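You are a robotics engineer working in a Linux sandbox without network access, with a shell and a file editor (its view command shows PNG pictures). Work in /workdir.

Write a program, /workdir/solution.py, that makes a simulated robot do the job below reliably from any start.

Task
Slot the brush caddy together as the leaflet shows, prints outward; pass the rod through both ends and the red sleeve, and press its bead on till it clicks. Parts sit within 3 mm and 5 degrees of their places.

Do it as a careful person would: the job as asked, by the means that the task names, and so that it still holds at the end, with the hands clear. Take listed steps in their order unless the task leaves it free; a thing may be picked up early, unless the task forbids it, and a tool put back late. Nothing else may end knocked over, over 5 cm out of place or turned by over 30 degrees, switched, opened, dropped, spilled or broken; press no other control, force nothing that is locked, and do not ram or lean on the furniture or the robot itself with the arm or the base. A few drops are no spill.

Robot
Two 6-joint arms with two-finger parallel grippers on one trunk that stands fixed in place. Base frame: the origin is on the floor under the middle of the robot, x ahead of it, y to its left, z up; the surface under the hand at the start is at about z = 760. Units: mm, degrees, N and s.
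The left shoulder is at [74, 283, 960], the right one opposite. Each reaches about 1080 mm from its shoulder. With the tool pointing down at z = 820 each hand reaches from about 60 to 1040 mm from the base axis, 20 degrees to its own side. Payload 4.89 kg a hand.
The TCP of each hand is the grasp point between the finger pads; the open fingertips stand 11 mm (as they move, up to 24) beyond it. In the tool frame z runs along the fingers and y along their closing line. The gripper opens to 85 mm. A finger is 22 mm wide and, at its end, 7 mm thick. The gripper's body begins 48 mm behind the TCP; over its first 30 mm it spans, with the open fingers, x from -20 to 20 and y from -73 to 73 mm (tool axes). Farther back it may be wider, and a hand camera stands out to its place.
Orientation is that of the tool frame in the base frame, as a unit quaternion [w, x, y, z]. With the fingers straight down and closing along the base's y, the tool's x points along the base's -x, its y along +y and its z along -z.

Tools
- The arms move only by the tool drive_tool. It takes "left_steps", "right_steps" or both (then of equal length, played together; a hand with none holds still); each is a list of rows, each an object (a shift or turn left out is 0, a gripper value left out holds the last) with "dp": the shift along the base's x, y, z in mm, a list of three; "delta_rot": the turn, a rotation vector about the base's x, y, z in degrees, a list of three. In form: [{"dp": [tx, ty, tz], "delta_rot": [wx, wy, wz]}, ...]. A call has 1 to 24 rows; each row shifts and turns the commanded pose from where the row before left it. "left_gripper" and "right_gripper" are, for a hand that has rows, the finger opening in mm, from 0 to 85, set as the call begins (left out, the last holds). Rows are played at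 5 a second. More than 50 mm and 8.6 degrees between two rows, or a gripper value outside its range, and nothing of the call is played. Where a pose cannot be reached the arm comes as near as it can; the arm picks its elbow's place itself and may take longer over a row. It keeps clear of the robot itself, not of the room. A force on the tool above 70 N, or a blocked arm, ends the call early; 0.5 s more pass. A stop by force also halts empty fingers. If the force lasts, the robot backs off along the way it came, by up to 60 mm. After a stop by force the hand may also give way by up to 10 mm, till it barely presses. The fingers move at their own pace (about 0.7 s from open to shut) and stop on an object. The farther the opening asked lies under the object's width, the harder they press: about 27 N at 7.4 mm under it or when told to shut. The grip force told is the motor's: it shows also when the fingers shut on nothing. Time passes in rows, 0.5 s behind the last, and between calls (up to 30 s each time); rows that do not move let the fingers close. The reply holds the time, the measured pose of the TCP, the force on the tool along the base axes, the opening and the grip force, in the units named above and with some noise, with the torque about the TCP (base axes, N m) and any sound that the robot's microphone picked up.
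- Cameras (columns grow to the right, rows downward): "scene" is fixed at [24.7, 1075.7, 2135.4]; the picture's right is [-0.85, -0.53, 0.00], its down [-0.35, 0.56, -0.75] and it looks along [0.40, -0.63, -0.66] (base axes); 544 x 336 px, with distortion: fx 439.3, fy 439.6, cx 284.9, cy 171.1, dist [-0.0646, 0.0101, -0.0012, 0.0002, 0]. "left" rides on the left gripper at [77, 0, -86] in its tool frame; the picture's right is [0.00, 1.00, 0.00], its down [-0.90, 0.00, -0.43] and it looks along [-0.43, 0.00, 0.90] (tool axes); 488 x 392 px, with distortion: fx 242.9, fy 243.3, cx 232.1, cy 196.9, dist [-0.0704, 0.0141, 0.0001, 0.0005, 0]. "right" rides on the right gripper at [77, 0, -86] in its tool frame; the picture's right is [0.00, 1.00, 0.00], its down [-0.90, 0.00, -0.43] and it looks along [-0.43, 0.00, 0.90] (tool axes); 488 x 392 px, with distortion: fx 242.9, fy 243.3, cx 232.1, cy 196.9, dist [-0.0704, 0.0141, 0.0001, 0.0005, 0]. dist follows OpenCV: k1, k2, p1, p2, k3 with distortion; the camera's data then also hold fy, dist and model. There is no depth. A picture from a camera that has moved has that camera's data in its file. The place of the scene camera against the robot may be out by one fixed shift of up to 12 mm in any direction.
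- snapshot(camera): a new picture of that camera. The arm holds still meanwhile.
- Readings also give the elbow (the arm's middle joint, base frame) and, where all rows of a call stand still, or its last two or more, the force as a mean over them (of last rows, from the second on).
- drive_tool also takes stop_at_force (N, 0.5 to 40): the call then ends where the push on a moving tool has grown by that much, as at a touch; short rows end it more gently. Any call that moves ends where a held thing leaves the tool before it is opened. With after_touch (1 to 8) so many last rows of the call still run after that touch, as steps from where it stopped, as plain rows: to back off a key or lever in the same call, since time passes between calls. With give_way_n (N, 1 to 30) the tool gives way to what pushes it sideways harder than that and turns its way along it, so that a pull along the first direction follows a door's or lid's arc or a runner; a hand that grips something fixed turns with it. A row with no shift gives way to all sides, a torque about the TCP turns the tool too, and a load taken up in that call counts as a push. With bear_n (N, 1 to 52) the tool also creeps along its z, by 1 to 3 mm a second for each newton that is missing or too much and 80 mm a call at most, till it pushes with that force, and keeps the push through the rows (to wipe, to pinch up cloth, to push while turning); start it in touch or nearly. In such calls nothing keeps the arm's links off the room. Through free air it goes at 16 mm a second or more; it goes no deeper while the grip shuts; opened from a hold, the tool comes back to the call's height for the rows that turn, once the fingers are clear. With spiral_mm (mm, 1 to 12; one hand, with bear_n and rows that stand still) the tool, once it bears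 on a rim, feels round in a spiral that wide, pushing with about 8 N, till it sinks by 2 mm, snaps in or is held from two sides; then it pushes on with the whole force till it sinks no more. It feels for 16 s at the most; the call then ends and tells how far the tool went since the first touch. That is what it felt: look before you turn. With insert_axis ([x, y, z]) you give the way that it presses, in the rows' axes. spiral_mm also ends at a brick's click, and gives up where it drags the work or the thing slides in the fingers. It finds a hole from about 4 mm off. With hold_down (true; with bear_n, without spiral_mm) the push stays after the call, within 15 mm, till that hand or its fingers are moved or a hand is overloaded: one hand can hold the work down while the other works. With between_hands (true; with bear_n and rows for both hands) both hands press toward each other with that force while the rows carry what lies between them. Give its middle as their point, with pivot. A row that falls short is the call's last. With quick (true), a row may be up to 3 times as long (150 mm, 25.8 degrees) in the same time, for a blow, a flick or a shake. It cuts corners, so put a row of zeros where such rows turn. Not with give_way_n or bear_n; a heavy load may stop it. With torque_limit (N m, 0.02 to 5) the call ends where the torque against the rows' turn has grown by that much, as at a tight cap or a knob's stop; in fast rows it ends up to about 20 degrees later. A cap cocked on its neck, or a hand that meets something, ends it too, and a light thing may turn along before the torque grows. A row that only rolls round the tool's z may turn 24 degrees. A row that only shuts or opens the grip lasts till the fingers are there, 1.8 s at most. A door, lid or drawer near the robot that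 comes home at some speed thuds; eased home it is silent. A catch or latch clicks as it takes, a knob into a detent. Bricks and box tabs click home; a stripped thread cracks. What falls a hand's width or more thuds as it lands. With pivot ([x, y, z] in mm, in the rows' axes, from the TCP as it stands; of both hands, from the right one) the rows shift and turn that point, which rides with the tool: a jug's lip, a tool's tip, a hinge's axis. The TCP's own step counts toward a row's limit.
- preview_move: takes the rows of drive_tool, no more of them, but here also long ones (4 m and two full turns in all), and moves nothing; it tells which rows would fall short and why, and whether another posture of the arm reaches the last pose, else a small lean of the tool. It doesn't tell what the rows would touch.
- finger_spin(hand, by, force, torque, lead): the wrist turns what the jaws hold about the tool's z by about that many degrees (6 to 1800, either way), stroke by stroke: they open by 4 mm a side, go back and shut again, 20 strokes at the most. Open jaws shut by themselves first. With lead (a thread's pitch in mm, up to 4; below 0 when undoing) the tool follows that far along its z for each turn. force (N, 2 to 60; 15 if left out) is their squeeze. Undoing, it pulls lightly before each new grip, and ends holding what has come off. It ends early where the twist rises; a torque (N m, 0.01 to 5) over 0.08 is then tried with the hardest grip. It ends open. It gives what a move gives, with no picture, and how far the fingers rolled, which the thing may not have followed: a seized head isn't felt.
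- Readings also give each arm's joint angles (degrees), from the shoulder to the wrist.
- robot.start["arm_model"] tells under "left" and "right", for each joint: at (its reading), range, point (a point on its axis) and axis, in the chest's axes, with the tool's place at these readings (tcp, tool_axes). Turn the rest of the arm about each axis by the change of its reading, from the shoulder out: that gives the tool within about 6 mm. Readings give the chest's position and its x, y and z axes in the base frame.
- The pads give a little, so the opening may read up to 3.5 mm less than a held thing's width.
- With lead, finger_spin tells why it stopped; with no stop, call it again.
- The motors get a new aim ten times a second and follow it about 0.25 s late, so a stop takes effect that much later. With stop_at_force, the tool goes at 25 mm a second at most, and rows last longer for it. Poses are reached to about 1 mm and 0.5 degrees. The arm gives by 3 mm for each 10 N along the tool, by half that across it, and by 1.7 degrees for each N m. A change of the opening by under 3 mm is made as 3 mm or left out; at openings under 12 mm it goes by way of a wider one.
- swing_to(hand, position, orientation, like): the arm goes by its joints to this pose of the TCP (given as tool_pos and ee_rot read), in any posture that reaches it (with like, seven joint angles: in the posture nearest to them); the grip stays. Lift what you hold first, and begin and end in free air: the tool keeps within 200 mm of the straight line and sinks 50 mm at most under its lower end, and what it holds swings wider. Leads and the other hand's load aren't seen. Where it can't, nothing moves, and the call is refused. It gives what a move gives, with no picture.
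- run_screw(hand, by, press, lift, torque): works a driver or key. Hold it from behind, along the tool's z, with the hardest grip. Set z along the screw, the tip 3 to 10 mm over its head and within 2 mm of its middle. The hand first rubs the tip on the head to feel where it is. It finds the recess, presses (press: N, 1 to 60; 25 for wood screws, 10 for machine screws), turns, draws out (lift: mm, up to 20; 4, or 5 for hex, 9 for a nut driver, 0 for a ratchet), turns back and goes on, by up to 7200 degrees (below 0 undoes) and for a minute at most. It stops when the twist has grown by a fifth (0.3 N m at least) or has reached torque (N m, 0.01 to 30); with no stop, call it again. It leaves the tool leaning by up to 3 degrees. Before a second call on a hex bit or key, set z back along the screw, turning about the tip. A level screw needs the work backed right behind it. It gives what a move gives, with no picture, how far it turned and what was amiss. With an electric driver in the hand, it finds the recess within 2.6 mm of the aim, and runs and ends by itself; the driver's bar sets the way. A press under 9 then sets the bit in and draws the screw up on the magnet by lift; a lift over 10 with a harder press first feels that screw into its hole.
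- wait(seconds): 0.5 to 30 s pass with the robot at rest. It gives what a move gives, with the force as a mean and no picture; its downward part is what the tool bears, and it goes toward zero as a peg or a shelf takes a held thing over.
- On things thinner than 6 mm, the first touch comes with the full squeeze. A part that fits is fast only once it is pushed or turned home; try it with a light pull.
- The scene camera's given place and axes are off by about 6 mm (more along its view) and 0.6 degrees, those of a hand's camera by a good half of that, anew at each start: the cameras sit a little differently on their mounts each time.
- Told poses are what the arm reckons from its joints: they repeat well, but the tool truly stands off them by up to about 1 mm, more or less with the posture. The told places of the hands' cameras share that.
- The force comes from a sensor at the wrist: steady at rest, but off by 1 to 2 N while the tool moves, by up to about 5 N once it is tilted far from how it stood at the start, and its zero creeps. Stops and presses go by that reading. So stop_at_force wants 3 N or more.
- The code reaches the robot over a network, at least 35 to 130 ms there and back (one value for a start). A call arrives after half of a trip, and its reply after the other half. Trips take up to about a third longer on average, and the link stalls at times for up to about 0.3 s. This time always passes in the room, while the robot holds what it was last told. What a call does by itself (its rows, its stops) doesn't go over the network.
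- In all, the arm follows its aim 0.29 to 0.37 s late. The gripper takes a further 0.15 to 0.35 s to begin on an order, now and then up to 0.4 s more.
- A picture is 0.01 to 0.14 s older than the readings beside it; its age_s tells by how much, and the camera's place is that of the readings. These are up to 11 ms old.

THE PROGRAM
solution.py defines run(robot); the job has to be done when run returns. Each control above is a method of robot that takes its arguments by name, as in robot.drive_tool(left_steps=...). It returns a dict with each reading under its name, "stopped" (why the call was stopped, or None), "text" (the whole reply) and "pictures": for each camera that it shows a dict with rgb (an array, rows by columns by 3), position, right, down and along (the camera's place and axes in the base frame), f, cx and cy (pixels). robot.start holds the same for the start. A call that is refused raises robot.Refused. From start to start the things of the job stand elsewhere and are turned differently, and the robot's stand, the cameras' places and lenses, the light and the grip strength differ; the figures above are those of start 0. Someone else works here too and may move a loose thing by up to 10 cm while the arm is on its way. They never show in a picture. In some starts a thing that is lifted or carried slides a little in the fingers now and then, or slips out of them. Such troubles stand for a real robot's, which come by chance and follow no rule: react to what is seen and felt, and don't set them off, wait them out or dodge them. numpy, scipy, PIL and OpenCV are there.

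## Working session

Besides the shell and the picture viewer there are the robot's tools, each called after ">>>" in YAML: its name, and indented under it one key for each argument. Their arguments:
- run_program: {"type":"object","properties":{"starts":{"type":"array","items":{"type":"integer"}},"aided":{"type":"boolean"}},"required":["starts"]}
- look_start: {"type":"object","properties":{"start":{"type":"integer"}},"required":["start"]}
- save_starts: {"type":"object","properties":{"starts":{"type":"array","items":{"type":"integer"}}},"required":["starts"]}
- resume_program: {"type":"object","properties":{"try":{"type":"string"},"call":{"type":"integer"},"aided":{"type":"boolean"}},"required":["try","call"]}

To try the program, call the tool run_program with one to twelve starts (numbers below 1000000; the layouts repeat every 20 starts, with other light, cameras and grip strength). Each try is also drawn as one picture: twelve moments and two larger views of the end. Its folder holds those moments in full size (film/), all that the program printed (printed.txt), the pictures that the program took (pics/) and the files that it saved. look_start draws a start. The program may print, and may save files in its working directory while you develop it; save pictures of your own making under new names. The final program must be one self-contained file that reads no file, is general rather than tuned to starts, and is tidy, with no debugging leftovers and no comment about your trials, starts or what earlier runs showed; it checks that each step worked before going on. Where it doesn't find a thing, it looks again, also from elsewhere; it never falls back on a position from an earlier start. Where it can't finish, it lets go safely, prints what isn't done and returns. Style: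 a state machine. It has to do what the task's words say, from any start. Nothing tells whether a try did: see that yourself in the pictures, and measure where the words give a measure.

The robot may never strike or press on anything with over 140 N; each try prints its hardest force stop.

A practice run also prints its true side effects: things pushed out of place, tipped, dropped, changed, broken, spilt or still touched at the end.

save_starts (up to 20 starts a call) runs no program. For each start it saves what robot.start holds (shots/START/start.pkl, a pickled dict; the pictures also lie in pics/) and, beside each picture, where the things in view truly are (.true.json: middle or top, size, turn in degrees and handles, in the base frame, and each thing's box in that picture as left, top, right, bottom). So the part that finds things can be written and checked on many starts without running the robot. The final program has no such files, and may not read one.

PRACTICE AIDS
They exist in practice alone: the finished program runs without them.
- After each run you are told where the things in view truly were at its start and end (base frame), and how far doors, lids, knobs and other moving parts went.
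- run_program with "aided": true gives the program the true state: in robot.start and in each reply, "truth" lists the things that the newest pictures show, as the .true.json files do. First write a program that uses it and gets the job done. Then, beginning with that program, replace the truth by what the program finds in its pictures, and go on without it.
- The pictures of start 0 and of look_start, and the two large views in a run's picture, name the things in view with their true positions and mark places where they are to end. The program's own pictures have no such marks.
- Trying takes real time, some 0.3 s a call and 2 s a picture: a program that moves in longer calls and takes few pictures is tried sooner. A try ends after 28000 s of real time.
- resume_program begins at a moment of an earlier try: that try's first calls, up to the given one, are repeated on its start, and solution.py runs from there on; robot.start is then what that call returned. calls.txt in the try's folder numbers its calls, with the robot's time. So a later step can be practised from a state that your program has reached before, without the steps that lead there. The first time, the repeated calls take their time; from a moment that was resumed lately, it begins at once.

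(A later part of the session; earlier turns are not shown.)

```bash
cd /workdir; ls; wc -l src/*.py dev/*.py; cat src/a_geom.py
```

```text
dev
pics
runs
shots
show_true.py
solution.py
src
start0
   366 src/a_geom.py
   183 src/b_vision.py
   279 src/c_find.py
   127 src/d_hand.py
   109 src/e_bench.py
   305 src/f_job.py
    14 dev/aim.py
    36 dev/arm.py
    36 dev/base.py
    13 dev/build.py
    15 dev/calls.py
    30 dev/det.py
     8 dev/detview.py
    11 dev/e1.py
    32 dev/e2.py
    43 dev/e3.py
    21 dev/e4.py
    19 dev/e5.py
    38 dev/e6.py
    27 dev/g1.py
    78 dev/hook.py
    15 dev/mont.py
     8 dev/pics.py
    27 dev/rect.py
    33 dev/replay.py
    12 dev/seg.py
     3 dev/seg2.py
     9 dev/stub.py
    37 dev/t1.py
    44 dev/t2.py
    27 dev/t3.py
    10 dev/t4.py
    15 dev/tri.py
    38 dev/vis.py
  2068 total
"""Assemble the brush caddy in the leaflet's order.

Units are mm, degrees and N. A pose is a 4 x 4 matrix. The caddy's frame lies in the middle of the floor's top face,
x across the floor (away from the robot), y along it (to the left), z up.
"""
from functools import lru_cache
from itertools import chain, combinations, islice, product
from operator import itemgetter

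import cv2
import numpy as np
from scipy.ndimage import distance_transform_edt
from scipy.spatial import cKDTree
from scipy.spatial.transform import Rotation

X, Y, Z = np.eye(3)


# ---------------------------------------------------------------------------------------------------------------------
# Poses

def shift(x=0.0, y=0.0, z=0.0):
    pose = np.eye(4)
    pose[:3, 3] = x, y, z
    return pose


def turn(x=0.0, y=0.0, z=0.0):
    pose = np.eye(4)
    pose[:3, :3] = Rotation.from_rotvec([x, y, z], degrees=True).as_matrix()
    return pose


def frame(x_axis, y_axis, origin=(0, 0, 0)):
    pose = shift(*origin)
    pose[:3, :3] = np.column_stack([x_axis, y_axis, np.cross(x_axis, y_axis)])
    return pose


def inverse(pose):
    return np.linalg.inv(pose)


def apply(pose, points):
    return np.asarray(points, float) @ pose[:3, :3].T + pose[:3, 3]


def unit(vectors):
    vectors = np.asarray(vectors, float)
    return vectors / np.maximum(np.linalg.norm(vectors, axis=-1, keepdims=True), 1e-9)


def rotation_between(a, b):
    """The rotation vector, about the base's axes, that turns pose a into pose b."""
    return Rotation.from_matrix(b[:3, :3] @ a[:3, :3].T).as_rotvec(degrees=True)


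def difference(a, b):
    """How far two poses lie apart, in mm and in degrees."""
    return np.linalg.norm(a[:3, 3] - b[:3, 3]), np.linalg.norm(rotation_between(a, b))


def attitude(yaw=0.0, tilt=0.0):
    """A tool that points down. At yaw 0 its camera is on the robot's side; tilt leans its fingers away from there."""
    return turn(z=yaw) @ turn(y=180 - tilt)


def lean_and_yaw(tool):
    """A tool's lean from the plumb line, as a rotation vector, and its yaw."""
    up = -tool[:3, 2]
    lean = unit(np.cross(Z, up)) * np.degrees(np.arccos(np.clip(up[2], -1, 1)))
    upright = turn(*-lean) @ tool
    return np.append(lean, np.degrees(np.arctan2(-upright[1, 0], -upright[0, 0])))


def path(start, goal, stride, angle=8.0):
    """Evenly spaced tool poses after start up to goal. The yaw never passes 180, where the wrist's range ends."""
    a, b = (np.append(tool[:3, 3], lean_and_yaw(tool)) for tool in (start, goal))
    count = max(1, int(np.ceil(max(np.linalg.norm((b - a)[:3]) / stride,
                                   (np.linalg.norm((b - a)[3:6]) + abs(b - a)[6]) / angle))))
    return [shift(*c[:3]) @ turn(*c[3:6]) @ attitude(c[6]) for c in np.linspace(a, b, count + 1)[1:]]


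class Node:
    """A pose relative to its parent, with a correction that a fit may adjust."""

    def __init__(self, local, parent=None):
        self.local, self.parent, self.correction = np.array(local), parent, np.zeros(6)

    @property
    def pose(self):
        pose = self.relative
        return pose if self.parent is None else self.parent.pose @ pose

    @property
    def relative(self):
        if not self.correction.any():
            return self.local
        return self.local @ shift(*self.correction[:3]) @ turn(*self.correction[3:])

    def put(self, pose, parent=None):
        self.local = np.array(pose) if parent is None else inverse(parent.pose) @ pose
        self.parent, self.correction = parent, np.zeros(6)

    def commit(self):
        self.local, self.correction = self.relative, np.zeros(6)

    def chain(self):
        """The nodes that this pose hangs on, each with its own pose."""
        return [(self, self.pose)] + (self.parent.chain() if self.parent else [])


# ---------------------------------------------------------------------------------------------------------------------
# Shapes

class Shape:
    """A solid made from flat outlines: the first runs anticlockwise, the others are holes and run clockwise."""

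    CELL, BORDER = 0.25, 24.0

    def __init__(self, *outlines):
        self.outlines = [np.array(outline, float) for outline in outlines]
        self.corner = self.outlines[0].min(0) - self.BORDER
        size = np.ceil((self.outlines[0].max(0) + self.BORDER - self.corner) / self.CELL).astype(int)
        solid = np.zeros(size[::-1], np.uint8)
        cv2.fillPoly(solid, [np.round((o - self.corner) / self.CELL * 16).astype(np.int32) for o in self.outlines],
                     1, shift=4)
        self.field = self.CELL * np.where(solid, 1 - distance_transform_edt(solid), distance_transform_edt(1 - solid))

    def flat_distance(self, a, b):
        column = np.clip(np.rint((a - self.corner[0]) / self.CELL), 0, self.field.shape[1] - 1).astype(int)
        row = np.clip(np.rint((b - self.corner[1]) / self.CELL), 0, self.field.shape[0] - 1).astype(int)
        return self.field[row, column]

    def outline_samples(self, spacing):
        """Points along the outlines, with their directions and outward normals."""
        points, directions = [], []
        for outline in self.outlines:
            for a, b in zip(outline, np.roll(outline, -1, 0)):
                count = max(1, round(np.linalg.norm(b - a) / spacing))
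                points.append(a + (b - a) * (np.arange(count)[:, None] + 0.5) / count)
                directions.append(np.tile(unit(b - a), (count, 1)))
        directions = np.vstack(directions)
        return np.vstack(points), directions, directions[:, ::-1] * [1, -1]

    def outline_corners(self):
        """The outlines' corners, with the outward normals of the sides before and after each."""
        after = [unit(np.roll(o, -1, 0) - o)[:, ::-1] * [1, -1] for o in self.outlines]
        return np.vstack(self.outlines), np.vstack([np.roll(n, 1, 0) for n in after]), np.vstack(after)

    def landmarks(self, rng):
        """Points just inside the outline, on it and just outside it."""
        points, _, normals = self.outline_samples(1.0)
        inner, outer = points - 3 * normals, points + 4 * normals
        keep = (self.flat_distance(*inner.T) < -1) & (self.flat_distance(*outer.T) > 1.5)
        return [self.lift(flat[keep], rng) for flat in (inner, points, outer)]

    def hides(self, points, eye, margin, skip):
        """Whether the solid, grown by margin, lies between the eye and each point (from skip mm in front of it)."""
        rays = eye - points
        length = np.linalg.norm(rays, axis=1)
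        rays = rays / length[:, None]
        rays[np.abs(rays) < 1e-9] = 1e-9
        a, b = (self.low - margin - points) / rays, (self.high + margin - points) / rays
        enter = np.maximum(np.minimum(a, b).max(1), skip)
        leave = np.minimum(np.maximum(a, b).min(1), length)
        hidden = enter < leave
        if hidden.any():
            count = int(np.clip((leave - enter)[hidden].max() / 3, 5, 40))
            along = enter[hidden, None] + (leave - enter)[hidden, None] * (np.arange(count) + 0.5) / count
            probes = points[hidden, None] + along[..., None] * rays[hidden, None]
            hidden[hidden] = (self.distance(probes) < margin).any(1)
        return hidden


class Slab(Shape):
    """An outline in x and y, drawn out along z to a thickness."""

    def __init__(self, thickness, *outlines):
        super().__init__(*outlines)
        self.half = thickness / 2
        self.low = np.append(self.outlines[0].min(0), -self.half)
        self.high = np.append(self.outlines[0].max(0), self.half)
        self.rim = [np.pad(a, ((0, 0), (0, 1))) for a in self.outline_samples(1.0)]
        corners, before, after = (np.pad(a, ((0, 0), (0, 1))) for a in self.outline_corners())
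        sharp = np.cross(before, after)[:, 2] > 0.8
        levels = np.arange(1.5 - self.half, self.half - 1)
        self.ribs = ((corners[sharp, None] + levels[:, None] * Z).reshape(-1, 3),
                     np.repeat(before[sharp], len(levels), 0), np.repeat(after[sharp], len(levels), 0))

    def distance(self, points):
        flat, deep = self.flat_distance(points[..., 0], points[..., 1]), np.abs(points[..., 2]) - self.half
        return np.where((flat > 0) & (deep > 0), np.hypot(flat, deep), np.maximum(flat, deep))

    def edges(self, eye):
        """Points on the edges that face the eye, with their directions and the way out of the solid."""
        points, directions, normals = self.rim
        side_seen = np.sum((eye - points) * normals, 1) > 0
        found = []
        for face in (1, -1):
            keep = side_seen | (face * eye[2] > self.half)
            found.append((points[keep] + face * self.half * Z, directions[keep], normals[keep] + face * Z))
        points, before, after = self.ribs
        keep = (np.sum((eye - points) * before, 1) > 0) | (np.sum((eye - points) * after, 1) > 0)
        found.append((points[keep], np.tile(Z, (keep.sum(), 1)), (before + after)[keep]))
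        return [np.vstack(column) for column in zip(*found)]

    def surface(self, spacing):
        rim = self.outline_samples(spacing)[0]
        grid = np.array(list(product(*(np.arange(a + spacing / 2, b, spacing)
                                       for a, b in zip(self.low[:2], self.high[:2]))))).reshape(-1, 2)
        inner = grid[self.flat_distance(*grid.T) < 0]
        levels = np.linspace(-self.half, self.half, 1 + max(1, round(2 * self.half / spacing)))
        return np.array([(*p, z) for z in levels for p in rim] + [(*p, z) for z in levels[[0, -1]] for p in inner])

    def lift(self, flat, rng):
        return np.pad(flat, ((0, 0), (0, 1)))


class Turned(Shape):
    """An outline in radius and z, turned about z."""

    def __init__(self, outline):
        outline = np.array(outline, float)
        super().__init__(np.where(outline[:, :1] == 0, outline - [self.BORDER / 4, 0], outline))
        self.outlines = [outline]
        radius = outline[:, 0].max()
        self.low = np.array([-radius, -radius, outline[:, 1].min()])
        self.high = np.array([radius, radius, outline[:, 1].max()])
        self.wall = self.outline_samples(1.0)
        corners, before, after = self.outline_corners()
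        rings = []
        for (r, z), a, b in zip(corners, before, after):
            if r > 0 and a[0] * b[1] - a[1] * b[0] > 0:
                out = self.round_about(np.linspace(0, 2 * np.pi, round(2 * np.pi * r), endpoint=False))
                rings.append(np.hstack([r * out + z * Z, np.cross(Z, out), a[0] * out + a[1] * Z, b[0] * out + b[1] * Z]))
        self.rings = np.hsplit(np.vstack(rings), 4)

    @staticmethod
    def round_about(angles):
        return np.column_stack([np.cos(angles), np.sin(angles), np.zeros(len(angles))])

    def distance(self, points):
        return self.flat_distance(np.hypot(points[..., 0], points[..., 1]), points[..., 2])

    def edges(self, eye):
        points, directions, before, after = self.rings
        first, second = np.sum((eye - points) * before, 1) > 0, np.sum((eye - points) * after, 1) > 0
        keep = (first != second) | (first & (np.sum(before * after, 1) < 0.3))
        found = [(points[keep], directions[keep], (before + after)[keep])]
        points, directions, normals = self.wall
        cosine = (points[:, 0] + normals[:, 1] * (points[:, 1] - eye[2]) / np.maximum(normals[:, 0], 1e-6))
        cosine /= max(np.hypot(*eye[:2]), 1e-6)
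        keep = (normals[:, 0] > 0.1) & (np.abs(cosine) < 1)
        for side in (1, -1):
            out = self.round_about(np.arctan2(eye[1], eye[0]) + side * np.arccos(cosine[keep]))
            found.append([a[keep, :1] * out + a[keep, 1:] * Z for a in (points, directions, normals)])
        return [np.vstack(column) for column in zip(*found)]

    def surface(self, spacing):
        return np.vstack([r * self.round_about(np.linspace(0, 2 * np.pi, 4 + round(2 * np.pi * r / spacing), False))
                          + z * Z for r, z in self.outline_samples(spacing)[0] if r > 0])

    def lift(self, flat, rng):
        return flat[:, :1] * self.round_about(rng.uniform(0, 2 * np.pi, len(flat))) + flat[:, 1:] * Z


class Body(Node):
    def __init__(self, shape, local, parent=None):
        super().__init__(local, parent)
        self.shape = shape

    def distance(self, points):
        return self.shape.distance(apply(inverse(self.pose), points))


def mirrored(right_half):
    """A whole outline from its right half, given from the bottom upward."""
    return list(right_half) + [(-a, b) for a, b in right_half[::-1] if a != 0]


def rectangle(half_a, half_b, a=0.0, b=0.0):
    return [(a - half_a, b - half_b), (a + half_a, b - half_b), (a + half_a, b + half_b), (a - half_a, b + half_b)]


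def arc(a, b, radius, first, last, count):
    return [(a + radius * np.cos(t), b + radius * np.sin(t)) for t in np.radians(np.linspace(first, last, count))]


def slot(middle, mouth, bottom):
    """A slot with a flared mouth: cut from above it runs right to left, from below left to right."""
    way = np.sign(mouth - bottom)
    side = [(SLOT + 1.5, mouth), (SLOT, mouth - way * 4), (SLOT, bottom)]
    return [(middle + way * a, b) for a, b in side + [(-a, b) for a, b in side[::-1]]]


def tab(half):
    return [(half - 1, -11), (half, -9), (half, 0)]


# ---------------------------------------------------------------------------------------------------------------------
# The kit. A plate's x runs along it, its y upward from the level of the floor's top, and its z out of the print.
# The round parts have z along their bore: from the rod's head to its tip, and out of the bead's hole.

PLY, SLOT, FLOOR_THICKNESS = 6.0, 3.3, 12.0
END_Y, SIDE_X, DIVIDER_Y, HANDLE_Z = 85.0, 45.0, 42.0, 128.0
KNOB = [(0, -11), (5, -11), (8, -9.5), (10.2, -6), (11, -2), (11, 6), (10.2, 9.5), (9, 11)]
ROD_TIP, ROD_SHOULDER = 198.0, 188.0

SHAPES = {
    "floor": Slab(FLOOR_THICKNESS, rectangle(65, 105), rectangle(SLOT, 30.3)[::-1],
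                  rectangle(20.3, SLOT, 0, END_Y)[::-1], rectangle(20.3, SLOT, 0, -END_Y)[::-1]),
    "end": Slab(PLY, mirrored(tab(20) + [(60, 0), (60, 64)] + slot(SIDE_X, 64, 32) + arc(0, HANDLE_Z, 17, 20, 85, 7)),
                arc(0, HANDLE_Z, 5.5, 345, 0, 24)),
    "long": Slab(PLY, mirrored(tab(30) + [(81, 0), (81, 56)] + slot(DIVIDER_Y, 56, 28) + slot(0, 56, 28)[:3])),
    "side": Slab(PLY, mirrored(slot(END_Y, 0, 32.5) + [(102, 0), (102, 64), (0, 64)])),
    "short": Slab(PLY, mirrored(slot(0, 0, 28.5)[3:] + [(41, 0), (41, 56), (0, 56)])),
    "sleeve": Turned([(5.5, -78), (7.3, -80.5), (11, -80.5), (11, 80.5), (7.3, 80.5), (5.5, 78)]),
    "rod": Turned(KNOB + [(5, 11), (5, ROD_SHOULDER - 1.5), (3, ROD_SHOULDER), (3, ROD_TIP - 1.5), (1.8, ROD_TIP),
                          (0, ROD_TIP)]),
    "bead": Turned(KNOB + [(4.3, 11), (3.2, 9.5), (3.2, 0), (0, 0)]),
}
RACKS = {kind: Slab(width, rectangle(length / 2, height / 2, 0, height / 2)) for kind, (length, width, height) in {
    "end": (80, 22, 24), "long": (100, 22, 20), "side": (120, 22, 16), "short": (60, 22, 20),
    "sleeve": (122, 30, 20), "rod": (150, 22, 20), "bead": (12, 30, 20)}.items()}


# ---------------------------------------------------------------------------------------------------------------------
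# The hand, in its tool frame

PAD_HALF_WIDTH = 11.0
FINGER_PLANE = frame(Y, Z)
CAMERA_PLANE = frame(Z, X)
PALM = Slab(40, mirrored([(38, -102), (42, -82), (21, -49)]))
WRIST = Turned([(0, -260), (38, -260), (38, -100), (0, -100)])
SOCKET = Slab(32, rectangle(19, 13, -101.5, -43))
CAMERA = Slab(28, [(-83, 84), (-106, 97), (-115, 73), (-126, 36), (-115, 36), (-92, 61)])


def fingertip(gap):
    """How far the fingertips stand beyond the TCP."""
    return np.sqrt(57 ** 2 - (0.93 * max(0.0, gap / 2 - 3)) ** 2) - 33


@lru_cache(maxsize=None)
def finger_shapes(gap):
    face, tip, opened = gap / 2, fingertip(gap), gap / 85
    pad = [(0, 0), (0, -41), (13, -41), (13, -7), (7, -7), (7, 0)]
    lower = np.array([(1, -38), (13, -40), (28 + 3 * opened, -45)]) + (face, tip)
    upper = (np.array([(63, -63), (59, -71), (38, -82), (5, -84)]) * (1 - opened)
             + np.array([(72, -90), (64, -94), (38, -88), (8, -80)]) * opened)
    return Slab(2 * PAD_HALF_WIDTH, np.array(pad) + (face, tip)), Slab(33, np.vstack([lower, upper])[::-1])


def hand_shapes(gap, with_camera=True):
    """The hand's solids, each with its pose in the tool frame."""
    shapes = [(PALM, FINGER_PLANE), (WRIST, np.eye(4)), (SOCKET, CAMERA_PLANE)]
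    shapes += [(shape, turn(z=side) @ FINGER_PLANE) for shape in finger_shapes(round(gap)) for side in (0, 180)]
    return shapes + [(CAMERA, CAMERA_PLANE)] * with_camera


@lru_cache(maxsize=None)
def hand_surface(gap):
    return np.vstack([apply(pose, shape.surface(12.0 if shape is WRIST else 4.0)) for shape, pose in hand_shapes(gap)])
```

```bash
cd /workdir; cat src/b_vision.py
```

```text
# ---------------------------------------------------------------------------------------------------------------------
# Fitting the shapes' edges to pictures

class View:
    """A picture, freed of its distortion, with the camera's pose and the hands that may block it."""

    MARGIN = 16

    def __init__(self, picture, tool, mount, blockers):
        self.tool, self.mount, self.blockers = tool, mount, blockers
        height, width = picture["rgb"].shape[:2]
        self.focal = float(picture["f"])
        self.middle = np.array([picture["cx"], picture["cy"]]) + self.MARGIN
        given = np.array([[picture["f"], 0, picture["cx"]], [0, picture.get("fy", picture["f"]), picture["cy"]], [0, 0, 1]])
        ideal = np.array([[self.focal, 0, self.middle[0]], [0, self.focal, self.middle[1]], [0, 0, 1]])
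        columns, rows = cv2.initUndistortRectifyMap(
            given, np.array(picture.get("dist", np.zeros(5)), float), None, ideal,
            (width + 2 * self.MARGIN, height + 2 * self.MARGIN), cv2.CV_32FC1)
        self.rgb = cv2.remap(picture["rgb"].astype(np.float32), columns, rows, cv2.INTER_CUBIC,
                             borderMode=cv2.BORDER_REPLICATE).clip(1, 255)
        self.valid = (columns > 4) & (columns < width - 5) & (rows > 4) & (rows < height - 5)

    @property
    def pose(self):
        return self.tool.pose @ self.mount.pose

    def chain(self):
        return [(self.mount, self.pose)] + self.tool.chain()

    def project(self, points):
        seen = apply(inverse(self.pose), points)
        depth = np.maximum(seen[..., 2], 1.0)
        return self.focal * seen[..., :2] / depth[..., None] + self.middle, depth

    def rays(self, pixels):
        return unit(np.column_stack([(pixels - self.middle) / self.focal, np.ones(len(pixels))])) @ self.pose[:3, :3].T

    def shows(self, pixels):
        columns = np.clip(np.rint(pixels[..., 0]), 0, self.valid.shape[1] - 1).astype(int)
        rows = np.clip(np.rint(pixels[..., 1]), 0, self.valid.shape[0] - 1).astype(int)
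        return self.valid[rows, columns]

    def sample(self, pixels, image=None, interpolation=cv2.INTER_LINEAR):
        return cv2.remap(self.rgb if image is None else image, pixels.astype(np.float32), None, interpolation,
                         borderMode=cv2.BORDER_REPLICATE)

    def unblocked(self, points, others=()):
        """Whether each point is in the picture and not behind a hand or one of the other bodies."""
        eye = self.pose[:3, 3]
        pixels, depth = self.project(points)
        clear = self.shows(pixels) & (depth > 30)
        for bodies, margin in ((self.blockers, 2.0), (others, 0.7)):
            for body in bodies:
                back = inverse(body.pose)
                clear[clear] = ~body.shape.hides(apply(back, points[clear]), apply(back, eye), margin, 2.5)
        return clear


class Contour:
    """The edges of one body that a view should show, and the picture's edges found next to them."""

    STEP = 0.5

    def __init__(self, view, body, others):
        self.view, self.body = view, body
        pose = body.pose
        eye = apply(inverse(pose), view.pose[:3, 3])
        points, directions, outward = body.shape.edges(eye)
        keep = view.unblocked(apply(pose, points), [other for other in others if other is not body])
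        keep[keep] = ~body.shape.hides((points + 0.3 * outward)[keep], eye, -0.05, 0.5)
        points, directions = points[keep], directions[keep]
        pixels = view.project(apply(pose, points))[0]
        tangents = view.project(apply(pose, points + directions))[0] - pixels
        length = np.linalg.norm(tangents, axis=1)
        tangents = unit(tangents)
        normals = tangents[:, ::-1] * [1, -1]
        weights = np.minimum(length, 2.0) * np.where(self.crowded(pixels, tangents, normals), 0.12, 1.0)
        self.points, self.tangents, self.normals, self.weights = (a[::2] for a in (points, tangents, normals, weights))
        self.origins = pixels[::2]
        self.offsets = self.strengths = None

    @staticmethod
    def crowded(pixels, tangents, normals):
        """Edges that run so close beside another that the picture blurs them together."""
        crowded = np.zeros(len(pixels), bool)
        a, b = cKDTree(pixels).query_pairs(3.2, output_type="ndarray").T
        apart = np.abs(np.sum((pixels[b] - pixels[a]) * normals[a], 1))
        beside = (apart > 0.6) & (apart < 2.8) & (np.abs(np.sum(tangents[a] * tangents[b], 1)) > 0.95)
        crowded[a[beside]] = crowded[b[beside]] = True
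        return crowded

    def search(self, reach):
        """Find the strongest changes of colour across each edge point, within reach pixels."""
        across = np.arange(-reach - 1.5, reach + 1.6, self.STEP)
        line = self.origins[:, None] + across[:, None] * self.normals[:, None]
        colours = sum(self.view.sample(line + along * self.tangents[:, None], interpolation=cv2.INTER_CUBIC)
                      for along in (-1.2, 0, 1.2)) / 3
        change = np.linalg.norm(colours[:, 3:] + colours[:, 2:-1] - colours[:, 1:-2] - colours[:, :-3], axis=2) / 2
        places = (across[1:-2] + across[2:-1]) / 2
        before, here, after = change[:, :-2], change[:, 1:-1], change[:, 2:]
        peaks = np.where((here >= before) & (here > after), here, 0)
        exact = places[1:-1] + self.STEP * (after - before) / np.maximum(4 * here - 2 * before - 2 * after, 1e-6)
        best = np.argsort(-peaks, axis=1)[:, :3 + int(reach) // 5]
        self.offsets = np.take_along_axis(exact, best, 1)
        self.strengths = np.clip((np.take_along_axis(peaks, best, 1) - 4) / 12, 0, 1)

    def residuals(self, tolerance):
        """For each point the way to the likeliest found edge, the trust in it, and its rate for a move of the point."""
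        world = apply(self.body.pose, self.points)
        pixels, depth = self.view.project(world)
        misses = self.offsets - np.sum((pixels - self.origins) * self.normals, 1)[:, None]
        trust = self.strengths / (1 + (misses / tolerance) ** 2) ** 2
        best = trust.argmax(1)[:, None]
        rates = np.column_stack([self.view.focal * self.normals, -np.sum(self.normals * (pixels - self.view.middle), 1)])
        rates = rates @ self.view.pose[:3, :3].T / depth[:, None]
        return np.take_along_axis(misses, best, 1)[:, 0], np.take_along_axis(trust, best, 1)[:, 0], rates, world


def contours(views, bodies, others, reach):
    found = [Contour(view, body, list(bodies) + list(others)) for view in views for body in bodies]
    found = [contour for contour in found if len(contour.points) > 2]
    for contour in found:
        contour.search(reach)
    return found


def leverage(rates, points, pose):
    """The rates for moves of points, turned into rates for the shifts and turns of a pose that carries them."""
    return np.hstack([rates @ pose[:3, :3], np.radians(np.cross(points - pose[:3, 3], rates)) @ pose[:3, :3]])


def hunt(views, body, deviations, others=()):
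    """Bring a body near to where its edges match best, by random trials that reach farther than a fit does."""
    found = contours(views, [body], others, 12)
    if not found:
        return
    rng, pivot = np.random.default_rng(), shift(*(body.shape.low + body.shape.high) / 2)
    levers = np.vstack([leverage(*contour.residuals(1)[2:], body.pose @ pivot) for contour in found])
    offsets, worth = (np.vstack(column) for column in zip(*((c.offsets, c.strengths * c.weights[:, None]) for c in found)))
    places = np.linspace(-15, 15, 61)
    steps = np.zeros((1, 6))
    for spread in np.geomspace(1, 0.08, 12):
        table = (worth[:, None] * np.exp(-((offsets[:, None] - places[:, None]) / (1 + spread)) ** 2)).max(2)
        trials = np.vstack([steps, rng.choice(steps, 500) + spread * rng.normal(size=(500, 6)) * (rng.random((500, 6)) < 0.7)])
        columns = np.clip(np.rint(2 * (trials * deviations) @ levers.T + 30), 0, 60).astype(int)
        scores = table[np.arange(len(table)), columns].sum(1) * (1 - 0.002 * np.sum(trials ** 2, 1))
        steps = trials[np.argsort(-scores)[:25]]
    step = steps[0] * deviations
    body.put(body.pose @ pivot @ shift(*step[:3]) @ turn(*step[3:]) @ inverse(pivot), body.parent)


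def fit(views, bodies, freedom, others=(), reaches=(6, 3, 2)):
    """Adjust the nodes in freedom, each within its six standard deviations, till the bodies' edges match the views."""
    columns = {node: slice(6 * i, 6 * i + 6) for i, node in enumerate(freedom)}
    stiffness = 1 / np.maximum(np.concatenate(list(freedom.values())), 1e-4) ** 2
    found = []
    for reach in reaches:
        found = contours(views, bodies, others, reach)
        for tolerance in np.geomspace(0.7 * reach, max(0.8, 0.25 * reach), 5):
            normal = np.diag(stiffness)
            pull = -stiffness * np.concatenate([node.correction for node in freedom])
            for contour in found:
                misses, trust, rates, world = contour.residuals(tolerance)
                jacobian = np.zeros((len(misses), len(stiffness)))
                for links, sign in ((contour.body.chain(), 1), (contour.view.chain(), -1)):
                    for node, pose in (link for link in links if link[0] in columns):
                        jacobian[:, columns[node]] += sign * leverage(rates, world, pose)
                weighted = jacobian.T * (trust * contour.weights / tolerance ** 2)
                normal += weighted @ jacobian
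                pull += weighted @ misses
            step = np.linalg.solve(normal, pull)
            for node, part in columns.items():
                node.correction = node.correction + step[part]
    return found


def support(found, body, view=None):
    """The share of a body's visible edges that the pictures bear out, and their length in pixels."""
    mine = [c for c in found if c.body is body and view in (None, c.view)]
    length = sum(c.weights.sum() for c in mine)
    return sum(c.residuals(1.5)[1] @ c.weights for c in mine) / max(length, 1e-9), 2 * length
```

```bash
cd /workdir; cat src/c_find.py
```

```text
# ---------------------------------------------------------------------------------------------------------------------
# Finding things

TABLE = 760.0
LEVELS = np.array([0, -FLOOR_THICKNESS, -FLOOR_THICKNESS - 40])
PRINTED = ("end", "side")


class Part(Body):
    def __init__(self, kind, local, parent=None):
        super().__init__(SHAPES[kind], local, parent)
        self.kind, self.points = kind, surface_of(kind)
        self.is_plate = isinstance(self.shape, Slab)

    @property
    def middle(self):
        return apply(self.pose, (self.shape.low + self.shape.high) / 2)

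    def racks(self, board):
        """The rack that would hold this part, if it stands on the board's level as a racked one does."""
        pose, foot = self.pose, apply(self.pose, self.points)[:, 2].min() - board
        if abs(pose[2, 2]) > 0.15 or abs(foot - (0 if self.is_plate else 14)) > 6:
            return []
        along = unit(np.cross(pose[:3, 2], Z) if self.is_plate else pose[:3, 2] * [1, 1, 0])
        return [Body(RACKS[self.kind], frame(along, Z, (*self.middle[:2], board)))]


@lru_cache(maxsize=None)
def surface_of(kind):
    return SHAPES[kind].surface(4.0)


def find_floor(view):
    """The pose of the floor's top face, known by its three dark mortises in a row, or None."""
    dents = cv2.morphologyEx(np.log(cv2.GaussianBlur(view.rgb.mean(2), (0, 0), 0.8)), cv2.MORPH_BLACKHAT, np.ones((13, 13)))
    _, _, stats, centres = cv2.connectedComponentsWithStats((view.valid & (dents > 0.45)).astype(np.uint8))
    rays = view.rays(centres[(stats[:, cv2.CC_STAT_AREA] > 20) & (stats[:, cv2.CC_STAT_AREA] < 1200)])
    rays = rays[rays[:, 2] < -0.4]
    rays = rays / -rays[:, 2:]
    candidates = []
    for a, b in combinations(rays, 2):
        drop = 2 * END_Y / np.linalg.norm(a - b)
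        if 0 < view.pose[2, 3] - drop - TABLE < 150 and np.linalg.norm(rays - (a + b) / 2, axis=1).min() * drop < 5:
            along = unit(a - b) * np.sign((a - b)[1])
            pose = frame(np.cross(along, Z), along, view.pose[:3, 3] + drop * (a + b) / 2)
            floor = Body(SHAPES["floor"], pose @ shift(z=-FLOOR_THICKNESS / 2))
            bright, dark = (np.log(view.sample(view.project(apply(pose, points))[0][None]).mean(2)) for points in (
                [(x, y, 0) for x in (-50, -30, 30, 50) for y in (-95, -60, 0, 60, 95)],
                [(x, y, 0) for x in (-14, 0, 14) for y in (-END_Y, END_Y)] + [(0, y, 0) for y in (-22, 0, 22)]))
            candidates.append((np.percentile(bright, 20) - np.percentile(dark, 80), floor))
    for _, floor in sorted(candidates, key=lambda candidate: -candidate[0])[:4]:
        share, length = support(fit([view], [floor], {floor: [4, 4, 15, 0.3, 0.3, 3]}), floor)
        if share > 0.5 and length > 250:
            return floor.pose @ shift(z=FLOOR_THICKNESS / 2)
    return None




def tints(rgb):
    """Colours as the logarithms of red against green, of blue against green, and of green."""
    red, green, blue = np.moveaxis(np.log(rgb), -1, 0)
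    return np.stack([red - green, blue - green, green], -1)


def floor_tint(views, floor):
    """How one camera renders the floor's top, which all other colours are told against."""
    points = apply(floor.pose, list(product(range(-56, 57, 16), range(-72, 73, 16), [FLOOR_THICKNESS / 2])))
    return np.median(np.vstack([tints(view.sample(view.project(points)[0][None])[0])[view.unblocked(points)]
                                for view in views]), 0)


# Samples of each paint, from the shade to full light
PAINTS = {
    "cream": [(-0.05, 0.12, -1.0), (-0.07, 0.14, -0.5), (-0.11, 0.21, -0.1), (-0.14, 0.28, 0.25)],
    "sky": [(-0.26, 0.38, -1.15), (-0.24, 0.35, -0.8), (-0.31, 0.44, -0.4), (-0.33, 0.45, 0.1)],
    "wood": [(0.17, -0.2, -1.4), (0.13, -0.16, -0.9), (0.03, -0.05, -0.45), (0.05, -0.09, -0.2), (0, 0, 0)],
    "yellow": [(0.08, -0.72, -1.1), (0.08, -0.62, -0.6), (0.02, -0.55, -0.2), (0.0, -0.42, 0.1)],
    "red": [(1.0, 0.29, -2.0), (0.95, 0.29, -1.4), (0.8, 0.29, -0.9)],
    "blue": [(-0.4, 0.82, -2.0), (-0.42, 0.82, -1.3), (-0.38, 0.75, -0.6)],
    "board": [(0.15, -0.05, -1.2), (0.12, -0.06, -0.65), (0.08, 0.02, -0.55), (0.03, 0.11, -0.4)],
    "table": [(-0.24, 0.22, -0.35), (-0.25, 0.23, 0.1)],
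    "black": [(-0.3, 0.5, -2.4), (-0.15, 0.19, -2.4), (-0.25, 0.36, -1.8), (-0.15, 0.19, -1.6), (-0.16, 0.22, -1.1)],
}
PAINT_OF = {"floor": "wood", "end": "cream", "side": "sky", "long": "wood", "short": "yellow", "sleeve": "red",
            "rod": "wood", "bead": "blue"}


def paint_map(view):
    """For each pixel the name of the nearest paint, or none where all are far off."""
    scale = np.array([1, 1, 0.2])
    samples = np.vstack(list(PAINTS.values())) * scale
    names = np.array([name for name, tones in PAINTS.items() for _ in tones])
    gap, nearest = cKDTree(samples).query((tints(cv2.GaussianBlur(view.rgb, (0, 0), 0.8) + 1) - view.white) * scale)
    return np.where(gap < 0.1 + 0.2 * np.linalg.norm(samples[nearest, :2], axis=-1), names[nearest], "none")


def resting_turns(shape, count, rng):
    """Random orientations in which the shape would stand or lie on a level top."""
    rests = [turn(x=90), turn(x=90), turn(x=-90), turn()] if isinstance(shape, Slab) else [turn(x=90)]
    spins = Rotation.from_rotvec(np.outer(rng.uniform(-np.pi, np.pi, count), Z)).as_matrix()
    return spins @ np.array(rests)[rng.integers(len(rests), size=count), :3, :3]


def climb(score, turns, places, freedom, rng):
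    """Improve many poses at once by ever smaller random steps. Returns them with their scores."""
    for spread in np.geomspace(12, 1, 24):
        steps = spread * np.multiply(freedom, rng.normal(size=(len(turns), 12, 6)) * (rng.random((len(turns), 12, 6)) < 0.5))
        steps[:, 0] = 0
        twists = Rotation.from_rotvec(steps[..., 3:].reshape(-1, 3), degrees=True).as_matrix()
        turns, places = twists.reshape(-1, 12, 3, 3) @ turns[:, None], places[:, None] + steps[..., :3]
        scores = score(turns, places)
        best = np.arange(len(turns)), scores.argmax(1)
        turns, places, scores = turns[best], places[best], scores[best]
    return turns, places, scores


def shows_print(views, plate, others):
    """Whether the plate's print is on its +z face: the face that the views show with more of other colours."""
    grid = plate.points[(plate.points[:, 2] > 0) & (plate.shape.flat_distance(*plate.points[:, :2].T) < -7)]
    verdict = 0.0
    for view in views:
        eye = apply(inverse(plate.pose), view.pose[:3, 3])
        points = apply(plate.pose, grid * [1, 1, np.sign(eye[2])])
        points = points[view.unblocked(points, others)]
        if abs(unit(eye)[2]) > 0.3 and len(points) > 40:
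            hues = tints(view.sample(view.project(points)[0][None])[0])[:, :2]
            mottled = np.mean(np.linalg.norm(hues - np.median(hues, 0), axis=1) > 0.09)
            verdict += len(points) * unit(eye)[2] * np.clip(mottled - 0.1, -0.1, 0.1)
    return verdict > 0


def toward_hole(views, bead, others):
    """The turn that points a bead's z at the dark spot of its hole."""
    ways = unit(np.random.default_rng().normal(size=(1500, 3)))
    mouths, darkness, weight = apply(bead.pose, 10 * ways), 0, 0.5
    for view in views:
        eye = apply(inverse(bead.pose), view.pose[:3, 3])
        size = 2 * round(6 * view.focal / np.linalg.norm(eye)) + 1
        dents = cv2.morphologyEx(np.log(cv2.GaussianBlur(view.rgb[..., 2], (0, 0), 0.7)), cv2.MORPH_BLACKHAT, np.ones((size, size)))
        facing = np.maximum(ways @ unit(eye) - 0.45, 0) * view.unblocked(mouths, others) * (size / 9) ** 2
        darkness, weight = darkness + facing * view.sample(view.project(mouths)[0][None], dents)[0], weight + facing
    way = ways[np.argmax(darkness / weight)]
    global DARK; DARK = np.max(darkness / weight), np.median(darkness / weight)
    across = unit(np.cross(way, ways.mean(0)))
    return frame(across, np.cross(way, across))


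EW, EO, E1, GW, NW, FAR, RW, BON, SIL = 0.5, 0.25, 14, 3, 0.5, 600, 0.6, 0.04, 1
class Finder:
    """Finds loose parts in any pose. The views vote for the cells that bear a paint or an edge, a part's shape is
    laid through the cells with most votes, and the likeliest poses are put to the test of its edges."""

    CELL = 4.0
    LOW, HIGH = np.array([-240, -480, -52]), np.array([220, 480, 160])

    def __init__(self, views, caddy, known):
        self.views, self.caddy, self.known, self.rng = views, caddy, [], np.random.default_rng()
        self.size = ((self.HIGH - self.LOW) / self.CELL).astype(int)
        self.cells = self.LOW + self.CELL * np.indices(self.size).reshape(3, -1).T
        self.possible = (np.abs(self.cells[:, 0]) < 160) | (self.cells[:, 2] < 10)
        self.pixels = [self.pixel_numbers(view, apply(caddy, self.cells[self.possible])) for view in views]
        self.paints = [paint_map(view) for view in views]
        self.open = [view.valid & (paints != "black") for view, paints in zip(views, self.paints)]
        self.edge_votes = (self.tally(self.edge_map(view) * counts for view, counts in zip(views, self.open))
                           / (self.tally(self.open) + 2))
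        for part in known:
            self.explain(part)

    @staticmethod
    def pixel_numbers(view, points):
        """The pixel that shows each point; for points out of sight it is one that is never valid."""
        pixels, depth = view.project(points)
        pixels = np.clip(np.rint(pixels), 0, np.array(view.valid.shape[::-1]) - 1).astype(np.int32)
        return (pixels[:, 1] * view.valid.shape[1] + pixels[:, 0]) * (depth > 60) * (depth < FAR)

    @staticmethod
    def edge_map(view):
        change = np.linalg.norm(np.gradient(cv2.GaussianBlur(view.rgb, (0, 0), 0.8), axis=(0, 1)), axis=(0, 3))
        return cv2.GaussianBlur(np.clip(change / E1 - 0.4, 0, 1), (0, 0), 1.0)

    def explain(self, part):
        """Take the pixels that show a known part out of the vote."""
        self.known.append(part)
        own = [PAINT_OF[part.kind], "none"] + ["blue"] * (part.kind == "rod")
        for view, paints, unexplained in zip(self.views, self.paints, self.open):
            pixels, depth = view.project(apply(part.pose, part.points))
            covered = np.zeros(paints.shape, np.uint8)
            for pixel, distance in zip(pixels[view.shows(pixels)], depth[view.shows(pixels)]):
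                cv2.circle(covered, np.rint(pixel).astype(int).tolist(), round(4 * view.focal / distance), 1, -1)
            unexplained &= ~((covered > 0) & np.isin(paints, own))

    def tally(self, images):
        """For each cell the sum of what the views' images hold where they show it."""
        total = np.zeros(len(self.possible), np.float32)
        total[self.possible] = sum(image.astype(np.float32).ravel()[pixels] for image, pixels in zip(images, self.pixels))
        return total

    def paint_votes(self, paint):
        """For each cell how well the views agree that it bears the paint. Bare ground behind it counts against it."""
        ground = ["board", "table"] + ["wood"] * (paint != "wood")
        ayes = [(cv2.GaussianBlur((paints == paint).astype(np.float32), (0, 0), 1.0) > 0.45) & counts
                for paints, counts in zip(self.paints, self.open)]
        noes = [GW * cv2.erode(np.isin(paints, ground).astype(np.uint8), np.ones((3, 3))) * view.valid + NW * (counts & ~aye)
                for view, paints, counts, aye in zip(self.views, self.paints, self.open, ayes)]
        ayes = self.tally(ayes)
        return (ayes + 0.3) / (ayes + self.tally(noes) + 2.5)

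    def evidence(self, kind):
        """What speaks for a part of this kind: weights, each for some votes at some points of the part."""
        inner, rim, outer = SHAPES[kind].landmarks(self.rng)
        paint = self.paint_votes(PAINT_OF[kind])
        if kind == "rod":
            head = rim[:, 2] < 11.5
            terms = [(0.5, self.paint_votes("blue"), inner[head]), (0.5, paint, inner[~head]), (-0.4, paint, outer[~head])]
        else:
            terms = [(1, paint, inner), (-RW, paint, outer)]
        return terms + [(EW if PAINT_OF[kind] == "wood" else EO, self.edge_votes, rim)]

    def guesses(self, kind, evidence, resting):
        """Distinct poses for a part of this kind, the likeliest first."""
        shape, rng, rim = SHAPES[kind], self.rng, evidence[-1][2]
        _, seed_votes, seed_points = evidence[0]
        middle = seed_points.mean(0)

        def score(turns, places):
            total = 0
            for weight, votes, points in evidence:
                points = (points[::1 + len(points) // 64] - middle) @ turns.swapaxes(-1, -2) + places[..., None, :]
                cells = np.moveaxis(np.rint((points - self.LOW) / self.CELL).astype(int), -1, 0)
                total += weight * votes[np.ravel_multi_index(cells, self.size, "clip")].mean(-1)
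            return total

        odds = np.maximum(seed_votes - 0.5 * seed_votes.max(), 0).astype(float) ** 3
        seeds = self.cells[rng.choice(len(odds), 20000, p=odds / odds.sum())]
        turns = resting_turns(shape, len(seeds), rng) if resting else Rotation.from_quat(rng.normal(size=(len(seeds), 4))).as_matrix()
        places = seeds - np.einsum("nij,nj->ni", turns, rng.choice(seed_points, len(seeds)) - middle)
        freedom = [1, 1, 1, not resting, not resting, 1]
        if resting and isinstance(shape, Slab):
            foot = np.minimum(turns[:, 2] * (shape.low - middle), turns[:, 2] * (shape.high - middle)).sum(1)
            places[:, 2], freedom[2] = LEVELS[np.abs(places[:, 2] + foot - LEVELS[:, None]).argmin(0)] - foot, 0
        best = np.argsort(-score(turns, places))[:200]
        turns, places, scores = climb(score, turns[best], places[best], freedom, rng)
        tried = []
        for index in np.argsort(-scores):
            pose = self.caddy @ frame(*turns[index].T[:2], places[index]) @ shift(*-middle)
            if all(np.percentile(earlier.query(apply(pose, rim))[0], 90) > 14 for earlier in tried):
                tried.append(cKDTree(apply(pose, rim)))
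                yield pose

    def test(self, kind, pose):
        """The share of its edges that a part has in the views when it is fitted from this pose on, and that part."""
        part = Part(kind, pose)
        near = [view for view in self.views if self.pixel_numbers(view, part.middle[None])[0]]
        board = self.caddy[2, 3] + LEVELS[1]
        hunt(near, part, [4, 4, 4, 3, 3, 3], self.known + part.racks(board))
        share, length = support(fit(near, [part], {part: [3] * 6}, self.known + part.racks(board), (3, 2)), part)
        part.commit()
        return share * length / (length + 20), part

    def find(self, kind):
        """One more part of this kind, or None."""
        evidence, tests = self.evidence(kind), []
        for pose in islice(chain(*zip(self.guesses(kind, evidence, True), self.guesses(kind, evidence, False))), 8):
            part = Part(kind, pose)
            tests.append(self.test(kind, pose @ toward_hole(self.views, part, self.known) if kind == "bead" else pose))
            if tests[-1][0] > 0.7:
                break
        if kind in ("side", "short", "long"):
            middle = (SHAPES[kind].low + SHAPES[kind].high) / 2
            tests.append(self.test(kind, max(tests, key=itemgetter(0))[1].pose @ shift(*middle) @ turn(x=180) @ shift(*-middle)))
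        share, part = max(tests, key=itemgetter(0))
        self.log = tests, part
        if share < 0.5:
            return None
        if kind in PRINTED and not shows_print(self.views, part, self.known):
            part.put(part.pose @ turn(y=180))
        self.explain(part)
        return part
```

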